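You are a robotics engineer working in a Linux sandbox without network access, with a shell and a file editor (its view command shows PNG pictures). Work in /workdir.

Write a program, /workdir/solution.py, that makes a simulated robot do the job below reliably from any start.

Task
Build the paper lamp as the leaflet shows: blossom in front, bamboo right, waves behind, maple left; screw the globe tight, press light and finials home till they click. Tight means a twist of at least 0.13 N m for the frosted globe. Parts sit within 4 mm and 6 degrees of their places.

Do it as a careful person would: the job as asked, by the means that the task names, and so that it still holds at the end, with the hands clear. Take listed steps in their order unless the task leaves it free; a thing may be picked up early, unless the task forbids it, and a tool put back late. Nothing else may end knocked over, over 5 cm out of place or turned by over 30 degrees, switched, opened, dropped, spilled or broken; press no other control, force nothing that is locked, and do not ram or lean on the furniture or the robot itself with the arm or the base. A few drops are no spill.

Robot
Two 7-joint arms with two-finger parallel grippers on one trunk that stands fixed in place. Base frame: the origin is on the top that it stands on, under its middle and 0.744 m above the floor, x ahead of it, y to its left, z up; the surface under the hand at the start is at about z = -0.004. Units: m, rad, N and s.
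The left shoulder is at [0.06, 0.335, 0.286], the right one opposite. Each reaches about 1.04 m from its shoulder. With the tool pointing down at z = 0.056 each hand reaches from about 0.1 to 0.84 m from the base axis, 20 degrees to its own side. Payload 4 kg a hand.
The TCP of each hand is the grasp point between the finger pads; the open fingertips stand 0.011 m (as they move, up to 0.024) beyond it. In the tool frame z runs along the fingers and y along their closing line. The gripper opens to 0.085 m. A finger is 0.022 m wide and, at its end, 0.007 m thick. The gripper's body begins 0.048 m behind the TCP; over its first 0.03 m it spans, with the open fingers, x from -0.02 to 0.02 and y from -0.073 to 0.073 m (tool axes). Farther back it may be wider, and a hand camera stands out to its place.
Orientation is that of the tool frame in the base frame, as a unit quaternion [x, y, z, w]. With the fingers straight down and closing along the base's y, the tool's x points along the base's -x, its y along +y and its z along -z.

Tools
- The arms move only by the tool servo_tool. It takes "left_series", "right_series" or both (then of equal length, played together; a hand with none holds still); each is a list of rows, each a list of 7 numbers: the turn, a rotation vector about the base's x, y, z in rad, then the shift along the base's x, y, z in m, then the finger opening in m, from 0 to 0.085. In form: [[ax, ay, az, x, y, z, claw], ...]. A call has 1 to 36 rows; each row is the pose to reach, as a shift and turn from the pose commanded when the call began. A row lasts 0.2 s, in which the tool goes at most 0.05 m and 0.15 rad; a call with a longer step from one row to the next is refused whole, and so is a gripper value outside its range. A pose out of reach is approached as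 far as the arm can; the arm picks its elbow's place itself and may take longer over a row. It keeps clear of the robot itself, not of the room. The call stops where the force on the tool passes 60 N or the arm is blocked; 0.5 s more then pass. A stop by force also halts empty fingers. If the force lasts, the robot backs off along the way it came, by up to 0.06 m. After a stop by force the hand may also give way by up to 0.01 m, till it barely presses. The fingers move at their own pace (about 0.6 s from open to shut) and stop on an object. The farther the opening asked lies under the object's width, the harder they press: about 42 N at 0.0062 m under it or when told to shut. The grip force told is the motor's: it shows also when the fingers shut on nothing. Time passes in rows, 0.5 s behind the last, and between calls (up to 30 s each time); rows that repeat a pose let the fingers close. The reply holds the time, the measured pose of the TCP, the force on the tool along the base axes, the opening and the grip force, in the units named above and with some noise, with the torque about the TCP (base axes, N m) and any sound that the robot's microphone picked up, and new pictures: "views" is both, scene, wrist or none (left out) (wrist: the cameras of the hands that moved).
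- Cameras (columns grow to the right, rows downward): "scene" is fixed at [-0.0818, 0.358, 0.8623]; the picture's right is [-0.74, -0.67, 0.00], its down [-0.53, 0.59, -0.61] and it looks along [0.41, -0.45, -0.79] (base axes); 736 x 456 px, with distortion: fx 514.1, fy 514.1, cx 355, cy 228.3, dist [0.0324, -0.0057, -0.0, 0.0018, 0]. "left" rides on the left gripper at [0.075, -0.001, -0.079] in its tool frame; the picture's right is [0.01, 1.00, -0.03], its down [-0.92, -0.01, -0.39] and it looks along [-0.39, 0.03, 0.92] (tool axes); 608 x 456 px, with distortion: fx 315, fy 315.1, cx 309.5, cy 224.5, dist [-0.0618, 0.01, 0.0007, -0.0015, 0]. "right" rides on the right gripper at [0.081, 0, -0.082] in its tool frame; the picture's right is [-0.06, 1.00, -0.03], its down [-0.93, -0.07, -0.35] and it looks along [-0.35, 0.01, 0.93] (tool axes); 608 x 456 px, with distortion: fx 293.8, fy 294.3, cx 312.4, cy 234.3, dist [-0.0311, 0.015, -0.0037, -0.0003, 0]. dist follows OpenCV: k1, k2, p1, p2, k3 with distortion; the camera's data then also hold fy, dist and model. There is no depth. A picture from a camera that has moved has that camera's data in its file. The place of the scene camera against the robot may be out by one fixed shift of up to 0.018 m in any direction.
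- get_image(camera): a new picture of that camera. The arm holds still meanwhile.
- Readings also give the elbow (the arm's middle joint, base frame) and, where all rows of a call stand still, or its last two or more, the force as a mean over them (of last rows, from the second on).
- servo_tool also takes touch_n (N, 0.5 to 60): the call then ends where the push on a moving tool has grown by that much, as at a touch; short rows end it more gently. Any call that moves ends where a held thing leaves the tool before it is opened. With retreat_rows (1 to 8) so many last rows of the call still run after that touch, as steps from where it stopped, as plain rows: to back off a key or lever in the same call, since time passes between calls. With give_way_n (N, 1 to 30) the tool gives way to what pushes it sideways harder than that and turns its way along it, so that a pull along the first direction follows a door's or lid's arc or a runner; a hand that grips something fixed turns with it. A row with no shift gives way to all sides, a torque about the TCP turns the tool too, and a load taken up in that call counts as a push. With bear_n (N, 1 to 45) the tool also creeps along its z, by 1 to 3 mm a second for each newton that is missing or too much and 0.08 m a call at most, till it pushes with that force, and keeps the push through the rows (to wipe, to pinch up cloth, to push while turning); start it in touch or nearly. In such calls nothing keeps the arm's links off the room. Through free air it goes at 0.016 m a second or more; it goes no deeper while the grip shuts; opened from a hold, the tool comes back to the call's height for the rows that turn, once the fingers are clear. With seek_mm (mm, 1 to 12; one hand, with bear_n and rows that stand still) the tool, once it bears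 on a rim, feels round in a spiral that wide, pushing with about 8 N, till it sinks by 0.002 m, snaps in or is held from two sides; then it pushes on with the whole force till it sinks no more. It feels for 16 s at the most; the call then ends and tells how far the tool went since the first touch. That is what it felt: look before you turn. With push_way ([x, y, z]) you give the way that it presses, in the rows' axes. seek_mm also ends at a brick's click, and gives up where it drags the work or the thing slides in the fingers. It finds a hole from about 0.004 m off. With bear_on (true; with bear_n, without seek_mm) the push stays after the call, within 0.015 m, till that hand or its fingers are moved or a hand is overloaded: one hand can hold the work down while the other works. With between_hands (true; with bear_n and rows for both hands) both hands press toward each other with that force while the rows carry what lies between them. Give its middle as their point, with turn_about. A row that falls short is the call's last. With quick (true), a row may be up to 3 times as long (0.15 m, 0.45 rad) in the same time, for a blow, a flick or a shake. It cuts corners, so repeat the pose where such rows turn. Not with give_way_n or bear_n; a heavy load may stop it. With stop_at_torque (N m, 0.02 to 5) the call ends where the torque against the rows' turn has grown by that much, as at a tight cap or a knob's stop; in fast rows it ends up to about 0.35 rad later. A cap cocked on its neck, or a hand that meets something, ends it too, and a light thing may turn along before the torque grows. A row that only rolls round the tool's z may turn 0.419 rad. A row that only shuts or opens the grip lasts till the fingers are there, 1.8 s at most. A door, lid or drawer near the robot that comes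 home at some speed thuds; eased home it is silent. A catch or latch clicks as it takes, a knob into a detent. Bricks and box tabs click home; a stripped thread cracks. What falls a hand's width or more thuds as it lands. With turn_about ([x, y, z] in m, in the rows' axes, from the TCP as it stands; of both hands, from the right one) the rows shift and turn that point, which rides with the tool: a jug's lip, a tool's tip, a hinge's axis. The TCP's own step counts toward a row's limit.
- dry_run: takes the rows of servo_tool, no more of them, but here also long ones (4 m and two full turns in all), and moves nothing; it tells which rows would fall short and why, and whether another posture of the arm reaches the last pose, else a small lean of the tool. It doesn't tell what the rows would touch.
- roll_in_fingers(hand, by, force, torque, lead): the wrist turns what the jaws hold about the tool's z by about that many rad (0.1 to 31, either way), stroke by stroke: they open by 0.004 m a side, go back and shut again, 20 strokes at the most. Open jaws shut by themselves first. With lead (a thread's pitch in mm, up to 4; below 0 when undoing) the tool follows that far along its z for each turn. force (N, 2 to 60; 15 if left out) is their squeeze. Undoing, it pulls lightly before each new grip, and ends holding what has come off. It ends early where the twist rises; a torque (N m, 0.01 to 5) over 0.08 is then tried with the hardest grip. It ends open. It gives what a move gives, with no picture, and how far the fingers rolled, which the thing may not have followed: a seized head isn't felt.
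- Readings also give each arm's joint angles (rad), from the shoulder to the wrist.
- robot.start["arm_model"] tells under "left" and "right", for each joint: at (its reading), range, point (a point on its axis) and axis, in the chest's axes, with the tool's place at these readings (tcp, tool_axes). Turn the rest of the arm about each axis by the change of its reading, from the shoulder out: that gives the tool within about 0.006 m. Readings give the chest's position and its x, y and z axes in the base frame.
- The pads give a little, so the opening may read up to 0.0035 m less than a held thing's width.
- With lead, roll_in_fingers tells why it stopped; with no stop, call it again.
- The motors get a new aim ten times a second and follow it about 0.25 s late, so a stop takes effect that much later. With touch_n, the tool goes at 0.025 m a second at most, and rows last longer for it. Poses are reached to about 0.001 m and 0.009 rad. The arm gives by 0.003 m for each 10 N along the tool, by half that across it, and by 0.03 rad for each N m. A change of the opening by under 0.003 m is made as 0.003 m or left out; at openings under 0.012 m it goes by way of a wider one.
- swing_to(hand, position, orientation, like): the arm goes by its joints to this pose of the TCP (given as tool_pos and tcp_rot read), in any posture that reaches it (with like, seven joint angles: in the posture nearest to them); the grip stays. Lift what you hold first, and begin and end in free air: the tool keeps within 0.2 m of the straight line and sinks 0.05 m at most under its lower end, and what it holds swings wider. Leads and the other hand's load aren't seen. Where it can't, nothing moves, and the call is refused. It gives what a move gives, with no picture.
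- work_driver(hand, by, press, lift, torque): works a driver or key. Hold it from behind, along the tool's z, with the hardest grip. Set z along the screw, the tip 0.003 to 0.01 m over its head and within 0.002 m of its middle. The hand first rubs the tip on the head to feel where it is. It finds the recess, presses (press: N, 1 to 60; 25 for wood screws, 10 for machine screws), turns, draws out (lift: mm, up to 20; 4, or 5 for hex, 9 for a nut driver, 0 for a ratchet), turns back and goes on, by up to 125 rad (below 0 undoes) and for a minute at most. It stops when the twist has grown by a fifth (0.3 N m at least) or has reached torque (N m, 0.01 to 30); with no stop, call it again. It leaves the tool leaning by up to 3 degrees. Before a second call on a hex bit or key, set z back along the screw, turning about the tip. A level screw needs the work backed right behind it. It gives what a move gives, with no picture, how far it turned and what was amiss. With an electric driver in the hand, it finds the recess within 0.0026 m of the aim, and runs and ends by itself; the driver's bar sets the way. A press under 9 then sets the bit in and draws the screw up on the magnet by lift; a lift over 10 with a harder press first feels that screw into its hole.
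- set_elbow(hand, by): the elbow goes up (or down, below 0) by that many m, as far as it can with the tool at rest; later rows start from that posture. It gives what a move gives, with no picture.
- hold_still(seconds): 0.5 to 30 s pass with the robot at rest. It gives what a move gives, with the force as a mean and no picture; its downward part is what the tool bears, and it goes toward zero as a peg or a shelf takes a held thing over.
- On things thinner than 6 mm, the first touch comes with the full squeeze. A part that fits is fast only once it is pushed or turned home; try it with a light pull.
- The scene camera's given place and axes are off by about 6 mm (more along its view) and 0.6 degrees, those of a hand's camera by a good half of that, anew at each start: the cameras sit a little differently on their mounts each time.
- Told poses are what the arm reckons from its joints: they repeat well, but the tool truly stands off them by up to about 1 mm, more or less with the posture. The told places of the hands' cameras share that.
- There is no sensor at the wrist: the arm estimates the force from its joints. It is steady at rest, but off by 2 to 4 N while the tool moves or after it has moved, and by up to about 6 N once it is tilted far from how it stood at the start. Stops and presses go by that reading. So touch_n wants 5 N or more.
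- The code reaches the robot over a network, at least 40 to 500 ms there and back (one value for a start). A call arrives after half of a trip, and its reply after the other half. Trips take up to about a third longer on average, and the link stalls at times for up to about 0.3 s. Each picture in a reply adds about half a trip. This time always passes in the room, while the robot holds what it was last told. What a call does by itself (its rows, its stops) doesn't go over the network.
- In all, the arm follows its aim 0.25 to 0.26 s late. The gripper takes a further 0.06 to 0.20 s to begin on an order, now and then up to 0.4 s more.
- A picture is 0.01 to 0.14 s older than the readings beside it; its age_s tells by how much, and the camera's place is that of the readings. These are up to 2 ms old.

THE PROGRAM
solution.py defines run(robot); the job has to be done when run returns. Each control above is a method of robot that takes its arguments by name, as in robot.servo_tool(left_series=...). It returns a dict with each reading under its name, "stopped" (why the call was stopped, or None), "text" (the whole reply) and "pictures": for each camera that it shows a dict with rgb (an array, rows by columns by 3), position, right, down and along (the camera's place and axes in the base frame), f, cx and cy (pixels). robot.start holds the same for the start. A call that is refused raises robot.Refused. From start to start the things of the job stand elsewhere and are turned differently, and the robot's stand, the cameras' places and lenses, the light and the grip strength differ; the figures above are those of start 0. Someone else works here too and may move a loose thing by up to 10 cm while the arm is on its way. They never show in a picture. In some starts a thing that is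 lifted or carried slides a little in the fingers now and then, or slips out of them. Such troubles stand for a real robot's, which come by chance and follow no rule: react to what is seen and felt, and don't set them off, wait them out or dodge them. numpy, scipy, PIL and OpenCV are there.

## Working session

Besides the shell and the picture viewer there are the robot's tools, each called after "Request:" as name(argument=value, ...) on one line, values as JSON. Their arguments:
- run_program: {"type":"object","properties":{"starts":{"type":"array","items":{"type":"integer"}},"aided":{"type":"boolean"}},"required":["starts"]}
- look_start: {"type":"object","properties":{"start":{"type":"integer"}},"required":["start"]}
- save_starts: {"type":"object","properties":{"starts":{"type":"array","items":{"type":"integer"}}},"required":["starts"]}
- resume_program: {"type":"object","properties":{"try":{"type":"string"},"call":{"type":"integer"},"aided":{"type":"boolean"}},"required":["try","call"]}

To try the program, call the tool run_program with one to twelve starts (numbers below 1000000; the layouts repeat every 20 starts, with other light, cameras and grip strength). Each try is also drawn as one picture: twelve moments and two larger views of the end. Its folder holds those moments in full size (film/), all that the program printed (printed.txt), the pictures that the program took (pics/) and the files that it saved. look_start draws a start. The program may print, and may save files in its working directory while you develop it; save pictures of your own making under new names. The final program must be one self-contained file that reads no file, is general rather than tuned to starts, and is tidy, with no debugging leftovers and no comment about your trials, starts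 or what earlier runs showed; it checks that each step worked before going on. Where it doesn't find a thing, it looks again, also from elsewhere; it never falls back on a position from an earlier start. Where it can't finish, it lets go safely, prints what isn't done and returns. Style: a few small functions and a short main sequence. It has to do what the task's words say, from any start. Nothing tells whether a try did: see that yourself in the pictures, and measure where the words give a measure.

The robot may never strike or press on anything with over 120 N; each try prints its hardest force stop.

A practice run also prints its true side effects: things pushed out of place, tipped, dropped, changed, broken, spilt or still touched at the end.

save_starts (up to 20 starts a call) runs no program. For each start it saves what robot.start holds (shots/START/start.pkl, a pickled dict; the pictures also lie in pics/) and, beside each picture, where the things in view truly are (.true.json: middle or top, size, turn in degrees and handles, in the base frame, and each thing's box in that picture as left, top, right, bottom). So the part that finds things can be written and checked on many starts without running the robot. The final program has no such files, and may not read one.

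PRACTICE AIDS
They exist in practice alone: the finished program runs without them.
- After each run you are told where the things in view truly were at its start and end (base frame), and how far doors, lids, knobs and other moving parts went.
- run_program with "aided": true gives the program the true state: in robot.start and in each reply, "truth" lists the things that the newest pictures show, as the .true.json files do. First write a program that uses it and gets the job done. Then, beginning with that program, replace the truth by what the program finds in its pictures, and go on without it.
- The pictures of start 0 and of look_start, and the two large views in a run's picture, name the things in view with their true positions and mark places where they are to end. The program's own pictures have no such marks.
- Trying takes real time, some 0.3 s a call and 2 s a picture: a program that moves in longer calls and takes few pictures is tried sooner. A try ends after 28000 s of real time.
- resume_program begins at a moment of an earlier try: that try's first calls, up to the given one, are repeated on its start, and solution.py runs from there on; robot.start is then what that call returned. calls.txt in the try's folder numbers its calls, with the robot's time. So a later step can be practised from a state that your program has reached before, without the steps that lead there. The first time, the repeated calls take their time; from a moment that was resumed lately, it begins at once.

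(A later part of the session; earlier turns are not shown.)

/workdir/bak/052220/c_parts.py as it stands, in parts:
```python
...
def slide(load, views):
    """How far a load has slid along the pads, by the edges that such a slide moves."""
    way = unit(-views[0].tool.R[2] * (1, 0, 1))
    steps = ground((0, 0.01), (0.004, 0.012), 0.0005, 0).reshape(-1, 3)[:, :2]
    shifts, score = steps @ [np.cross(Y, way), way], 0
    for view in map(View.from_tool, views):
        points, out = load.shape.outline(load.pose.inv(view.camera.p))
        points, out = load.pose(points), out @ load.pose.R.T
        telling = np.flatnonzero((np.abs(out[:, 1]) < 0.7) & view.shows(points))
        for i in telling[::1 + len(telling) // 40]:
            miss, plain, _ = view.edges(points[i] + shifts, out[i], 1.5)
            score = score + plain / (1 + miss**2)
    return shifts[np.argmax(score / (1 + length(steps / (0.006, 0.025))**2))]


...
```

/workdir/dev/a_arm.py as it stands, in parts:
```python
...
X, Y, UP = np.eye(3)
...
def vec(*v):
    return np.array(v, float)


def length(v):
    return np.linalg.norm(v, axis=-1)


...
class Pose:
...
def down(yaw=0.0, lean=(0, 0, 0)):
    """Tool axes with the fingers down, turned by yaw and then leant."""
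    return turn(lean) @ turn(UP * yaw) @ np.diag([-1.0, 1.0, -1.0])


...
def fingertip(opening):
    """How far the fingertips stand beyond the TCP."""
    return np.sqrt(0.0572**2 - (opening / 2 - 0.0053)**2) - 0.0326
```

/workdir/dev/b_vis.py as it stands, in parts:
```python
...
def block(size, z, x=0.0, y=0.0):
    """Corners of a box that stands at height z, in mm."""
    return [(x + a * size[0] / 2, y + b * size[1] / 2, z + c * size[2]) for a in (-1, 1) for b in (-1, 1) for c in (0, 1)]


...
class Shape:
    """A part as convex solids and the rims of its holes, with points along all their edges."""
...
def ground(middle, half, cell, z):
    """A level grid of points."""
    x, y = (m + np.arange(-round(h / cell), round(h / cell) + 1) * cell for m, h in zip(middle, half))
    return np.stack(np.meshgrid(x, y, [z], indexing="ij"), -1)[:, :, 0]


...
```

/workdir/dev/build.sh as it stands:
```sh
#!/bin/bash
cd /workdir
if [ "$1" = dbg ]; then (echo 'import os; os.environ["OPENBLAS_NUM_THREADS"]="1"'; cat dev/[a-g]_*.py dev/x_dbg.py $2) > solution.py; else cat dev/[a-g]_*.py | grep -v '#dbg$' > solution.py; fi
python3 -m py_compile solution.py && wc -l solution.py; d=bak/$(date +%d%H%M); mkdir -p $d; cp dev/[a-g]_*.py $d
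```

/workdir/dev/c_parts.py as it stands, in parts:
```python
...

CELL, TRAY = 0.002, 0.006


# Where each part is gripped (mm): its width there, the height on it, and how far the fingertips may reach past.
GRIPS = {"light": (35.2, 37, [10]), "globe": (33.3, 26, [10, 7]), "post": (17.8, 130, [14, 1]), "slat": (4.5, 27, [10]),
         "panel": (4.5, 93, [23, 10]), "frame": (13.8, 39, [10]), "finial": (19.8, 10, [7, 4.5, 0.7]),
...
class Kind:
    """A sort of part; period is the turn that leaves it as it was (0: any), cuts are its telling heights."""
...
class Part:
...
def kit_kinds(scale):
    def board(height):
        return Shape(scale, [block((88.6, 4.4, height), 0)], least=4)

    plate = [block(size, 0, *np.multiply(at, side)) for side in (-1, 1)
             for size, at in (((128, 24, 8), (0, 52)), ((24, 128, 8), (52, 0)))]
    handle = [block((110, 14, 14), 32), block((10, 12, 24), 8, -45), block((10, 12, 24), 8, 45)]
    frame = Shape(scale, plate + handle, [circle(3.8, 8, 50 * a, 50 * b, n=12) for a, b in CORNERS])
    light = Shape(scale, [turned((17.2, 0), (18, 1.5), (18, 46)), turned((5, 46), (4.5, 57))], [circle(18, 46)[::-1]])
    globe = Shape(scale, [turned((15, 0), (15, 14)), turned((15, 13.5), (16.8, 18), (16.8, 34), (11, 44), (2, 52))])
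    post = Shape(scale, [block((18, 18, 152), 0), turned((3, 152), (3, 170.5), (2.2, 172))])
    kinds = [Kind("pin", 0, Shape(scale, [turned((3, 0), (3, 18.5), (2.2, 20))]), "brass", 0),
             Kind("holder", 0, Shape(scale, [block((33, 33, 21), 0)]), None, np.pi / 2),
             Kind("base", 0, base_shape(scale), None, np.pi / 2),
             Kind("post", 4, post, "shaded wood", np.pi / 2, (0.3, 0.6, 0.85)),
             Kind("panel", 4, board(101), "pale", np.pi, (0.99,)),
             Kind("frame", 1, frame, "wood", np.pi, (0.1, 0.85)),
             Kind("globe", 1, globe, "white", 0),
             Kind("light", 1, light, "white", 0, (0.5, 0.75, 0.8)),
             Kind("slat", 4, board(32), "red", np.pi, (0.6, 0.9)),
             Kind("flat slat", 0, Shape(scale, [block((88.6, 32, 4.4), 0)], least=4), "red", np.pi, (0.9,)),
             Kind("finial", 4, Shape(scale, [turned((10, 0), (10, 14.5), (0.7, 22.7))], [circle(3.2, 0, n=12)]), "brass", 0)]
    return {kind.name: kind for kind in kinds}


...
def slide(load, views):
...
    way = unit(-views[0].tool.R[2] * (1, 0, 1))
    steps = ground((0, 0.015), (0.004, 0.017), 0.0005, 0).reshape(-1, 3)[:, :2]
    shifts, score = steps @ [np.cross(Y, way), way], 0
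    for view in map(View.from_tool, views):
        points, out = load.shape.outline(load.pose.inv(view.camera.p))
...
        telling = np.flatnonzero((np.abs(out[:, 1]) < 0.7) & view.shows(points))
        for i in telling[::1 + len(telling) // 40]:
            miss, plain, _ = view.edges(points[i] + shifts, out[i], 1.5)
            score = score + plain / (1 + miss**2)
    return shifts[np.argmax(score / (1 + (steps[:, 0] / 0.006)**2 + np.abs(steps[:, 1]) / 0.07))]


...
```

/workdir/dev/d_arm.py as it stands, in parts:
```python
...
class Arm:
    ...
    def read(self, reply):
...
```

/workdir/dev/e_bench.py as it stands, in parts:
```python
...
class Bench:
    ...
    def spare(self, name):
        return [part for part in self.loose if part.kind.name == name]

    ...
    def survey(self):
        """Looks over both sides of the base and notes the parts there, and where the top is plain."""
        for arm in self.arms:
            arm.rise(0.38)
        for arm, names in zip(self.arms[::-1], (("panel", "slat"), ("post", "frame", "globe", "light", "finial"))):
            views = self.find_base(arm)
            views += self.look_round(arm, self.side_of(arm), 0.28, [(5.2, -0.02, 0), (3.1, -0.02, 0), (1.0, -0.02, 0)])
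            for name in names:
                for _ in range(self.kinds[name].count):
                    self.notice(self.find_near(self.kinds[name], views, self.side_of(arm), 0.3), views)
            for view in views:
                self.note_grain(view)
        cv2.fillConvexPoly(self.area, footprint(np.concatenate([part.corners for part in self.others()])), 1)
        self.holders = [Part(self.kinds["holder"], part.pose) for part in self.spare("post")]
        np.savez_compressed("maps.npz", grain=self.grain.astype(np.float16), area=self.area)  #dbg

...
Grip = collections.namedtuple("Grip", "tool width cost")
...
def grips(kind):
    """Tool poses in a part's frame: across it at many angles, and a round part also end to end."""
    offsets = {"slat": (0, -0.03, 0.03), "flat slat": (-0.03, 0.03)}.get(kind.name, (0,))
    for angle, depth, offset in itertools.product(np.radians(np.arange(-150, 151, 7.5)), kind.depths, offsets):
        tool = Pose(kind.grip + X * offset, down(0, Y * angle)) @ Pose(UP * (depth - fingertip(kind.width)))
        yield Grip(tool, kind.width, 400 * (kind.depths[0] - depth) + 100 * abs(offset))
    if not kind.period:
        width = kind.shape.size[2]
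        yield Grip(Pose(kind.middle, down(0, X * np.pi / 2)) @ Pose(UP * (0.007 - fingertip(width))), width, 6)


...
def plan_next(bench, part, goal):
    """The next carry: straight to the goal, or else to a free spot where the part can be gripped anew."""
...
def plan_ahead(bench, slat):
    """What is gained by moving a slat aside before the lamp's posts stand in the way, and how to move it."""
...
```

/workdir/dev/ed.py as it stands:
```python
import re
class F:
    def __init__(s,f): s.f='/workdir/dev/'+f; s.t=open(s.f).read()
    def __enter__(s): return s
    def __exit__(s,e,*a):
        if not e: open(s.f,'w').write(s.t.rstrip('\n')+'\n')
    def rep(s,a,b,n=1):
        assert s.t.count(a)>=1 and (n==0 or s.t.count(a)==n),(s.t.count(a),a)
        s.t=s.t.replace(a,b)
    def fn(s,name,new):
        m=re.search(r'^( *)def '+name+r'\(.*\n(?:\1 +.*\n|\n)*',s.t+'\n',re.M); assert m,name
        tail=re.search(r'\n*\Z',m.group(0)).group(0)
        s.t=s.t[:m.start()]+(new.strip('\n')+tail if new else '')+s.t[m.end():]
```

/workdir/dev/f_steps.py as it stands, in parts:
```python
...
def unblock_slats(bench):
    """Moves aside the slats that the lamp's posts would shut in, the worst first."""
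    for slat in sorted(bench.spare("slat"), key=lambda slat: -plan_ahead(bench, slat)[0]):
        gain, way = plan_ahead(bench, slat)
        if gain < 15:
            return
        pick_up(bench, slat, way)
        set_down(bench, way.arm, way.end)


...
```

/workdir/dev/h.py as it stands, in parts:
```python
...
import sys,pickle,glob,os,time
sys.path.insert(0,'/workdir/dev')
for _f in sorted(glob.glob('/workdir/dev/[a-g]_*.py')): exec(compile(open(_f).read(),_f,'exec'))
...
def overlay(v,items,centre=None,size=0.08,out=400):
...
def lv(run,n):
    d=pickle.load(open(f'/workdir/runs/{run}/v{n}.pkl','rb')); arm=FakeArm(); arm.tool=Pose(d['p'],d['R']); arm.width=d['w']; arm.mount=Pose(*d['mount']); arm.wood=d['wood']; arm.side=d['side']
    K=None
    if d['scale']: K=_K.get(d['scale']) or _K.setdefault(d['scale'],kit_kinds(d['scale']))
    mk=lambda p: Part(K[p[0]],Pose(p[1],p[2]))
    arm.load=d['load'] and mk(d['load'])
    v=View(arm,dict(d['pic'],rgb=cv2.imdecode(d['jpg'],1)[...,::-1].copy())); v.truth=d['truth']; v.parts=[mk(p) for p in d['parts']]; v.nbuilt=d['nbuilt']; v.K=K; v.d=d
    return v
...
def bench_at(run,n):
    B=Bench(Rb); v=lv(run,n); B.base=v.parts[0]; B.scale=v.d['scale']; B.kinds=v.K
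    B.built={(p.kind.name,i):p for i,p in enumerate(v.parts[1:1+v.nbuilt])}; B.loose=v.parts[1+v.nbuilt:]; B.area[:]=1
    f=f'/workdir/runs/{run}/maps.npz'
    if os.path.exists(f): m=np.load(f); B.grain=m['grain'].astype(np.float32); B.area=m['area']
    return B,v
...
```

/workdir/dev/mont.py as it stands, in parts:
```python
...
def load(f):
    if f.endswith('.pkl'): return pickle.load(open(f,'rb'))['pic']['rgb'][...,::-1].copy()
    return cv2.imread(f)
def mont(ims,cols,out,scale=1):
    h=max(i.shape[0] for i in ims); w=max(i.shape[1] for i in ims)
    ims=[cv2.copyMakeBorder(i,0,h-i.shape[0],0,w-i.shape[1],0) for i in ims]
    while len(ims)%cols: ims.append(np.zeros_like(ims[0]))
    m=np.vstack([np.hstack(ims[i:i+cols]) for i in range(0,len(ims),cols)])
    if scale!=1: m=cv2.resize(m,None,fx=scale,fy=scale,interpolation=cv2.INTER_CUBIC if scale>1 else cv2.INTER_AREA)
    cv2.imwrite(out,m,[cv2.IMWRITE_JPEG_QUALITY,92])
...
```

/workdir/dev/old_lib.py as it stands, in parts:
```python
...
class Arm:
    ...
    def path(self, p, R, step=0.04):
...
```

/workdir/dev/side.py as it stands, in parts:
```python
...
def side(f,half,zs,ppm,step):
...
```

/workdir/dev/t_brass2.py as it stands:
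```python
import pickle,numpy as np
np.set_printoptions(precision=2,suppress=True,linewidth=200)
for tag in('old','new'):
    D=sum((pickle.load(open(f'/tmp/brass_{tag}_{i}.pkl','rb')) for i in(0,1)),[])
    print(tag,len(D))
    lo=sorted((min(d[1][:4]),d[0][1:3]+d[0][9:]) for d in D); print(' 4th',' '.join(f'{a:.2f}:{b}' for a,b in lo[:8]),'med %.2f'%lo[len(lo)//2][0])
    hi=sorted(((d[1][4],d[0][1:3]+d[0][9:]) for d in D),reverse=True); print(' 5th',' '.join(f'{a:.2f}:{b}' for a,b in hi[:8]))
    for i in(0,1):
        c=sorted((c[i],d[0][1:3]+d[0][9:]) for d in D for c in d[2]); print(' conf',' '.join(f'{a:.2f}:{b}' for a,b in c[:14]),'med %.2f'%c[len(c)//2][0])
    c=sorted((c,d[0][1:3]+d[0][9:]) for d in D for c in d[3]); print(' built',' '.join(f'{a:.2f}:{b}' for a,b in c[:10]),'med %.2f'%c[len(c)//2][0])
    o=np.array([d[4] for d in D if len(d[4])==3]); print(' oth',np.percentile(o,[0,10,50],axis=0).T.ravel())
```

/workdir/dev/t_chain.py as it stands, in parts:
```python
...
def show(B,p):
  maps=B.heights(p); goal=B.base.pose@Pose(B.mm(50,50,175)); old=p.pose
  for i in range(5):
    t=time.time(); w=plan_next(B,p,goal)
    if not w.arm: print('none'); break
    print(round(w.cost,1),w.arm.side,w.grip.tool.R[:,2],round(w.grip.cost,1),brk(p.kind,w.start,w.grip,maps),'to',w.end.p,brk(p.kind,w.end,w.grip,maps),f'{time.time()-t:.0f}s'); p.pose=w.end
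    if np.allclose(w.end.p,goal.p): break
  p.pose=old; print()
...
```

```bash
cd /workdir/dev; cat > /tmp/e.py <<'E'
import sys; sys.path.insert(0,'/workdir/dev')
from ed import F
with F('c_parts.py') as f:
    f.rep('''by the edges that such a slide moves."""''','''by the edges that such a slide moves; the newest view counts most."""''')
    f.rep("ground((0, 0.01), (0.004, 0.012), 0.0005, 0)","ground((0, 0.015), (0.004, 0.017), 0.0005, 0)")
    f.rep('''        points, out = load.pose(points), out @ load.pose.R.T
        telling''','''        points, out, score = load.pose(points), out @ load.pose.R.T, score / 2
        telling''')
    f.rep("score / (1 + length(steps / (0.006, 0.025))**2)","score / (1 + (steps[:, 0] / 0.006)**2 + np.abs(steps[:, 1]) / 0.07)")
E
grep -q "newest view counts" c_parts.py || python /tmp/e.py; grep -n "newest view counts" c_parts.py; for s in 730 731 732 733 734 736 739; do ./lg 037/$s | awk '/STEP.*slat/{p=1} /STEP.*panel/{p=0} p' | grep -B1 "  grip" | grep -c TOUCH; done | tr '\n' ' '; python t_brass2.py 2>&1| tail -7
cat > t_tmp.py <<'E'
from h import *
f=lv('037_start731',15); ims=[]
for n in (181,183,184):
    v=lv('037_start731',n); s=f.d['scale']
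    it=[(Shape(s,[block((102,16,14 if p.kind.name=='slat' else 28),0)]),p.pose,(0,255,0)) for p in f.parts if p.kind.name in('slat','panel')]
    ims.append(overlay(v,it,vec(.42,-.38,.01),0.24,560))
mont(ims,3,'/workdir/v/m.jpg')
E
python t_tmp.py
```

```text
110:    """How far a load has slid along the pads, by the edges that such a slide moves; the newest view counts most."""
0 0 0 0 0 0 0 new 84
 4th 0.25:25306 0.28:37734 0.32:37738 0.33:31706 0.33:25316 0.34:23311 0.34:37737 0.37:29619 med 0.49
 5th 0.17:22301 0.16:25401 0.16:22307 0.14:23307 0.14:29604 0.14:28501 0.14:25318 0.14:22305
 conf 0.17:25306 0.20:22302 0.21:28517 0.24:22302 0.26:25306 0.28:29613 0.29:29514 0.30:37732 0.31:25306 0.32:23302 0.32:37734 0.32:28514 0.32:23307 0.33:25302 med 0.55
 conf 0.02:28422 0.02:29605 0.03:23300 0.03:29514 0.04:29613 0.04:37732 0.04:23308 0.16:25306 0.17:25306 0.19:29612 0.21:37734 0.21:28319 0.22:25316 0.24:23313 med 0.43
 built 0.05:22302 0.15:23308 0.18:25316 0.19:29612 0.21:29610 0.21:25316 0.22:23315 0.22:31728 0.22:29514 0.23:29619 med 0.38
 oth [0.48 0.53 0.6  0.27 0.37 0.48 0.35 0.45 0.55]
```

View /workdir/v/m.jpg

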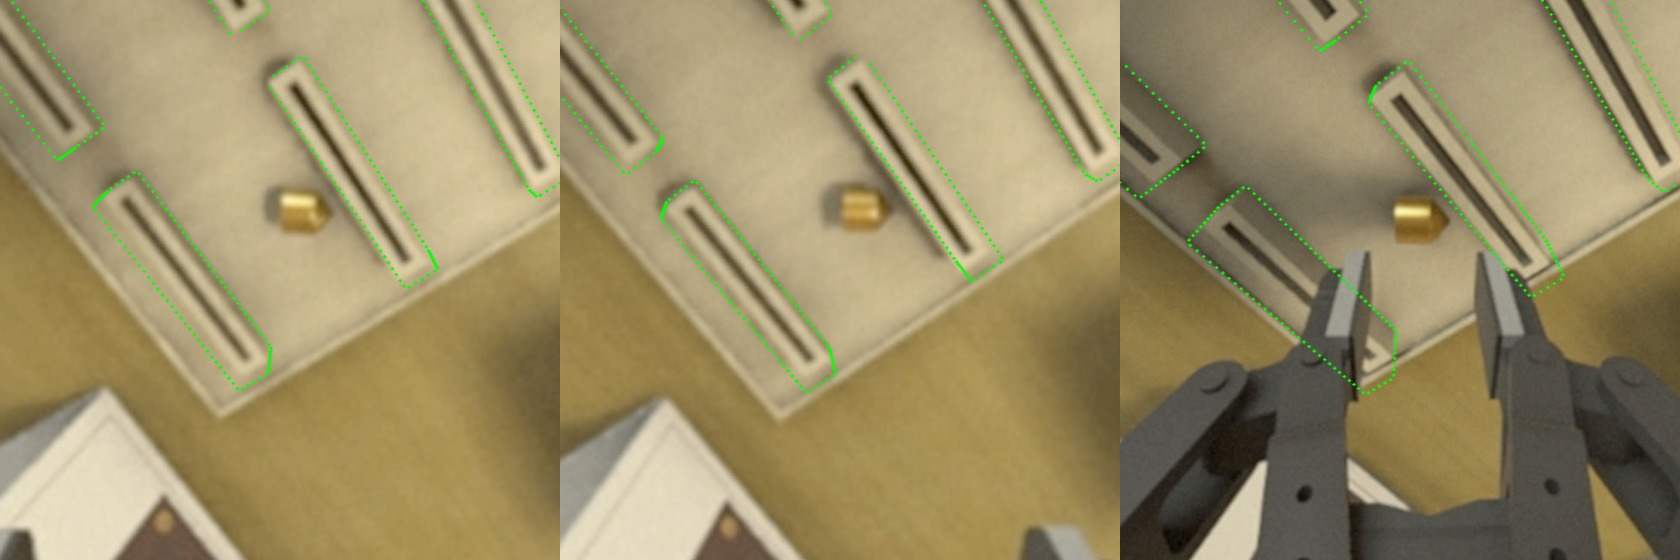

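```bash
cd /workdir/dev; cat > /tmp/e.py <<'E'
import sys; sys.path.insert(0,'/workdir/dev')
from ed import F
with F('c_parts.py') as f:
    f.rep('''             Kind("holder", 0, Shape(scale, [block((33, 33, 21), 0)]), None, np.pi / 2),
''','''             *(Kind(f"{name} holder", 0, Shape(scale, [block(size, 0)]), None, np.pi) for name, size in HOLDERS.items()),
''')
    f.rep('''CELL, TRAY = 0.002, 0.006

''','''CELL, TRAY = 0.002, 0.006
HOLDERS = {"post": (33, 33, 21), "slat": (101, 15, 14), "panel": (101, 15, 25)}''')
    f.rep('"slat": (4.5, 27, [10])','"slat": (4.5, 27, [10, 5])')
with F('e_bench.py') as f:
    f.rep('''[Part(self.kinds["holder"], part.pose) for part in self.spare("post")]''','''[Part(self.kinds[f"{name} holder"], part.pose) for name in HOLDERS for part in self.spare(name)]''')
    f.rep('''    offsets = {"slat": (0, -0.03, 0.03), "flat slat": (-0.03, 0.03)}.get(kind.name, (0,))
    for angle, depth, offset in itertools.product(np.radians(np.arange(-150, 151, 7.5)), kind.depths, offsets):
        tool = Pose(kind.grip + X * offset, down(0, Y * angle)) @ Pose(UP * (depth - fingertip(kind.width)))
        yield Grip(tool, kind.width, 400 * (kind.depths[0] - depth) + 100 * abs(offset))
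''','''    offsets = {"slat": (0, -0.03, 0.03), "flat slat": (-0.03, 0.03)}.get(kind.name, (0,))
    for angle, depth, offset in itertools.product(np.arange(-150, 151, 7.5), kind.depths, offsets):
        tool = Pose(kind.grip + X * offset, down(0, Y * np.radians(angle))) @ Pose(UP * (depth - fingertip(kind.width)))
        for aside in (0, -0.008, 0.008) if kind.name == "finial" and abs(angle) == 90 else (0,):
            yield Grip(tool @ Pose(X * aside), kind.width, 400 * (kind.depths[0] - depth + abs(aside)) + 100 * abs(offset))
''')
E
grep -q HOLDERS c_parts.py || python /tmp/e.py; sed -n 1,14p c_parts.py; cat t_chain.py; cat t_plan.py
```

```text
# ---------------------------------------------------------------- the parts

CELL, TRAY = 0.002, 0.006
HOLDERS = {"post": (33, 33, 21), "slat": (101, 15, 14), "panel": (101, 15, 25)}
# Where each part is gripped (mm): its width there, the height on it, and how far the fingertips may reach past.
GRIPS = {"light": (35.2, 37, [10]), "globe": (33.3, 26, [10, 7]), "post": (17.8, 130, [14, 1]), "slat": (4.5, 27, [10, 5]),
         "panel": (4.5, 93, [23, 10]), "frame": (13.8, 39, [10]), "finial": (19.8, 10, [7, 4.5, 0.7]),
         "flat slat": (31.5, 2.2, [1])}


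class Kind:
    """A sort of part; period is the turn that leaves it as it was (0: any), cuts are its telling heights."""
from h import *
def brk(kind,pose,g,maps):
    pts=(pose@g.tool)(hand_points(g.width+SLACK,g.width)); at,z=cells(pts),pts[:,2]; fl=pose(np.concatenate(kind.shape.corners))[:,2].min()+.0003
    return f"lean{np.degrees(np.arccos(min(1,-(pose@g.tool).R[2,2]))):.0f} hard{np.sum(z<maps[0][at])} floor{np.sum(z<fl)} soft{np.sum(z<maps[1][at])}/{(maps[1][at]-z).max()*1000:.0f}"
def show(B,p):
  maps=B.heights(p); goal=B.base.pose@Pose(B.mm(50,50,175)); old=p.pose
  for i in range(5):
    t=time.time(); w=plan_next(B,p,goal)
    if not w.arm: print('none'); break
    print(round(w.cost,1),w.arm.side,w.grip.tool.R[:,2],round(w.grip.cost,1),brk(p.kind,w.start,w.grip,maps),'to',w.end.p,brk(p.kind,w.end,w.grip,maps),f'{time.time()-t:.0f}s'); p.pose=w.end
    if np.allclose(w.end.p,goal.p): break
  p.pose=old; print()
if __name__=='__main__':
  B,v=bench_at('025_start422',181); vs=[lv('025_start422',n) for n in (180,181)]
  p=B.loose[0]; s=B.refit(p,vs); show(B,p); p.pose=s.pose; print(B.scale); show(B,p)
  B,v=bench_at('026_start422',18); show(B,B.loose[-1])
  B,v=bench_at('025_start319',168); show(B,B.loose[0])
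from h import *
cv2.setNumThreads(1)
seen=set(); R=[]
for r in RUNS[::-1]:
    k=int(r[9:])%20
    if k not in seen: seen.add(k); R.append(r)
for run in sorted(R,key=lambda r:int(r[9:])%20)[int(sys.argv[1])::int(sys.argv[2])] if sys.argv[1].isdigit() else [a.replace('/','_start') for a in sys.argv[1:]]:
    n=next(n for n in range(10,20) if any(p.kind.name=='post' for p in lv(run,n).parts)); B,v=bench_at(run,n); b=B.base.pose
    B.holders=[Part(B.kinds['holder'],p.pose) for p in B.loose if p.kind.name=='post']
    out=run[9:]+('' if B.grain.any() else '(nomap)'); t0=time.time()
    for name,slot,g,_ in leaflet():
        P=[p for p in B.loose if p.kind.name==name]
        if not P: out+=' none'; continue
        p=P[0]; goal=b@Pose(B.mm(*g[:3]),turn(UP*g[3]*np.pi/2))+UP*(0.07 if name=='slat' else 0.004); o=' '+name[:2]+':'
        for i in range(4):
            c,arm,grip,now,then=plan_next(B,p,goal)
            if arm is None: o+=f'XXX{p.middle}'; break
            final=length(then.p-goal.p)<1e-6; o+='E'*int(grip.cost==6)
            o+=f"{arm.side[0]}{np.degrees(np.arccos(min(1,-(now@grip.tool).R[2,2]))):.0f}:{c:.0f}"; p.pose=then
            if final: break
            o+='>'
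        if i or c>8: out+=o
        B.loose.remove(p); p.pose=b@Pose(B.mm(*g[:3]),turn(UP*g[3]*np.pi/2)); B.built[name,slot]=p
    print(out,f'{time.time()-t0:.0f}s',flush=True)
```

```bash
cd /workdir/dev; sed -i "s/B.holders=\[Part(B.kinds\['holder'\],p.pose) for p in B.loose if p.kind.name=='post'\]/B.holders=[Part(B.kinds[k+' holder'],p.pose) for k in HOLDERS for p in B.spare(k)]/" t_plan.py
python - <<'E'
s=open('/workdir/dev/t_plan.py').read()
if 'plan_ahead' not in s:
    s=s.replace("        P=[p for p","""        if (name,slot)==('post',0):
            for p in sorted(B.spare('slat'),key=lambda p:-plan_ahead(B,p)[0]):
                gain,w=plan_ahead(B,p)
                if gain<15: break
                out+=f" AHEAD{w.arm.side[0]}{np.degrees(np.arccos(min(1,-(w.start@w.grip.tool).R[2,2]))):.0f}:{w.cost:.0f}"; p.pose=w.end
        P=[p for p""",1)
    open('/workdir/dev/t_plan.py','w').write(s)
E
cat > t_tmp.py <<'E'
from t_chain import *
f=lv('037_start731',15); B,v=bench_at('037_start731',184)
B.holders=[Part(B.kinds[p.kind.name+' holder'],p.pose) for p in f.parts if p.kind.name in HOLDERS]
show(B,B.loose[-1])
E
python t_tmp.py; (timeout 550 python t_plan.py 0 2 > /tmp/p0.txt 2>&1 & timeout 550 python t_plan.py 1 2 > /tmp/p1.txt 2>&1; wait); cat /tmp/p0.txt /tmp/p1.txt | sed 's/ fi:[lr][0-9]*:[0-9]\b//g; s/ fi:[lr][0-9]*:1[0-5] / /g'
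```

```text
62.3 right [ 1.  0. -0.] 5.7 lean15 hard3 floor0 soft155/12 to [ 0.42 -0.25  0.01] lean0 hard0 floor0 soft0/-15 8s
15.7 right [-0.71  0.   -0.71] 2.5 lean45 hard0 floor0 soft0/-3 to [ 0.42 -0.24  0.  ] lean45 hard0 floor0 soft0/-6 1s
7.3 right [ 0.  0. -1.] 0.0 lean0 hard0 floor0 soft0/-8 to [ 0.31 -0.16  0.16] lean0 hard0 floor0 soft139/15 1s

740 AHEADr45:18 fi:r0:10 13s
602 li:r37:23>r0:2 gl:l15:29>l30:14>r0:2 sl:r30:30>r0:2 sl:r15:10>r0:2 fi:r24:71>r45:18>r0:2 27s
604 gl:l30:19>r0:2 sl:r45:33>r0:2 sl:l15:12>r0:2 fi:r8:11 11s
706 li:l0:27>l30:14>l0:2 gl:r0:28>l30:14>l0:2 sl:r15:16>l0:2 sl:r7:14>l0:2 fi:r38:23>l0:2 17s
728 gl:Er30:35>l45:15>r0:2 AHEADl30:21 sl:r23:13>r0:2 18s
730 li:r0:26>r30:13>l0:2 fi:r0:10 12s
732 fi:r0:10 12s
734 gl:l45:23>l0:2 AHEADr30:18 sl:r30:27>r7:3 fi:l30:20>r0:2 fi:l0:10 17s
736 li:r15:31>r30:13>r0:2 fi:r8:11 16s
738 li:l45:19>r0:2 gl:r30:20>l0:2 AHEADr37:17 13s
501 gl:r15:31>l30:14>r0:2 AHEADr30:18 sl:r22:51>l0:2 fi:r0:10 fi:r15:14 20s
603 li:l0:26>l30:14>r0:2 gl:l38:19>r0:2 sl:l15:10>r0:2 fi:l15:12 13s
725 gl:l22:35>l37:16>r0:2 fi:r0:10 18s
407 li:Er0:32>l30:14>r0:2 AHEADr23:16 sl:r30:30>r0:2 16s
609 gl:r30:23>r0:2 AHEADl22:13 sl:XXX[ 0.22 -0.4   0.01] sl:XXX[ 0.18 -0.39  0.01] sl:r22:46>r0:2 10s
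731 gl:r0:27>r30:13>l0:3 AHEADl38:20 sl:r23:11>l0:3 fi:r23:20>r0:2 none 17s
733 li:l0:25>l30:13>l0:2 gl:r45:21>l0:2 sl:l30:51>l0:2 fi:l30:21>l0:2 15s
735 li:l37:20>r0:2 gl:l0:27>r30:13>r0:2 AHEADr37:17 sl:r0:10 fi:r0:10 15s
737 li:l30:20>r0:2 gl:Er15:34>r30:14>r0:2 AHEADr45:22 sl:r30:27>r0:2 fi:l0:10 none 24s
739 li:l45:31>l0:2 gl:El30:35>l45:15>r0:2 AHEADr38:18 sl:r8:11>l0:2 fi:r0:10 fi:r23:20>l0:2 27s
```

```bash
cd /workdir/dev; python - <<'E'
s=open('/workdir/dev/t_plan.py').read()
s=s.replace("        for i in range(4):\n","        if name=='slat': p=min(P,key=lambda p:plan_next(B,p,goal).cost)\n        for i in range(4):\n",1)
s=s.replace("for k in HOLDERS for p","for k in (['post'] if os.environ.get('OLD') else HOLDERS) for p")
open('/workdir/dev/t_plan.py','w').write(s)
E
(python t_plan.py 029/609 028/409 028/501 037/733 029/604 > /tmp/p0.txt 2>&1 & OLD=1 python t_plan.py 029/609 028/409 028/501 037/733 029/604 > /tmp/p1.txt 2>&1; wait); cat /tmp/p0.txt /tmp/p1.txt | sed 's/ \(fi\|gl\|li\):[^ ]*//g'
```

```text
609 AHEADl22:13 sl:r22:46>r0:2 sl:r38:49>r0:2 sl:r22:51>r0:2 16s
409 AHEADl23:13 sl:l0:43 sl:r38:48>r0:2 sl:r38:78>r0:2 19s
501 AHEADr30:18 sl:r37:40>l0:2 25s
733 sl:l30:51>l0:2 21s
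604 sl:l15:12>r0:2 sl:r45:33>r0:2 16s
609 AHEADl22:13 sl:r38:45>r0:2 sl:r22:46>r0:2 sl:r22:51>r0:2 16s
409 AHEADl23:13 sl:l0:43 sl:r38:45>r0:2 sl:r38:76>r0:2 20s
501 AHEADr30:18 sl:r37:39>l0:2 26s
733 sl:l30:51>l0:2 20s
604 sl:l15:12>r0:2 sl:r38:24>r0:2 16s
```

```bash
cd /workdir; dev/build.sh dbg; python -c "import ast;ast.parse(open('solution.py').read())"; df -h /workdir | tail -1
```

```text
1683 solution.py
/dev/vda        252G   13G   69G  16% /
```

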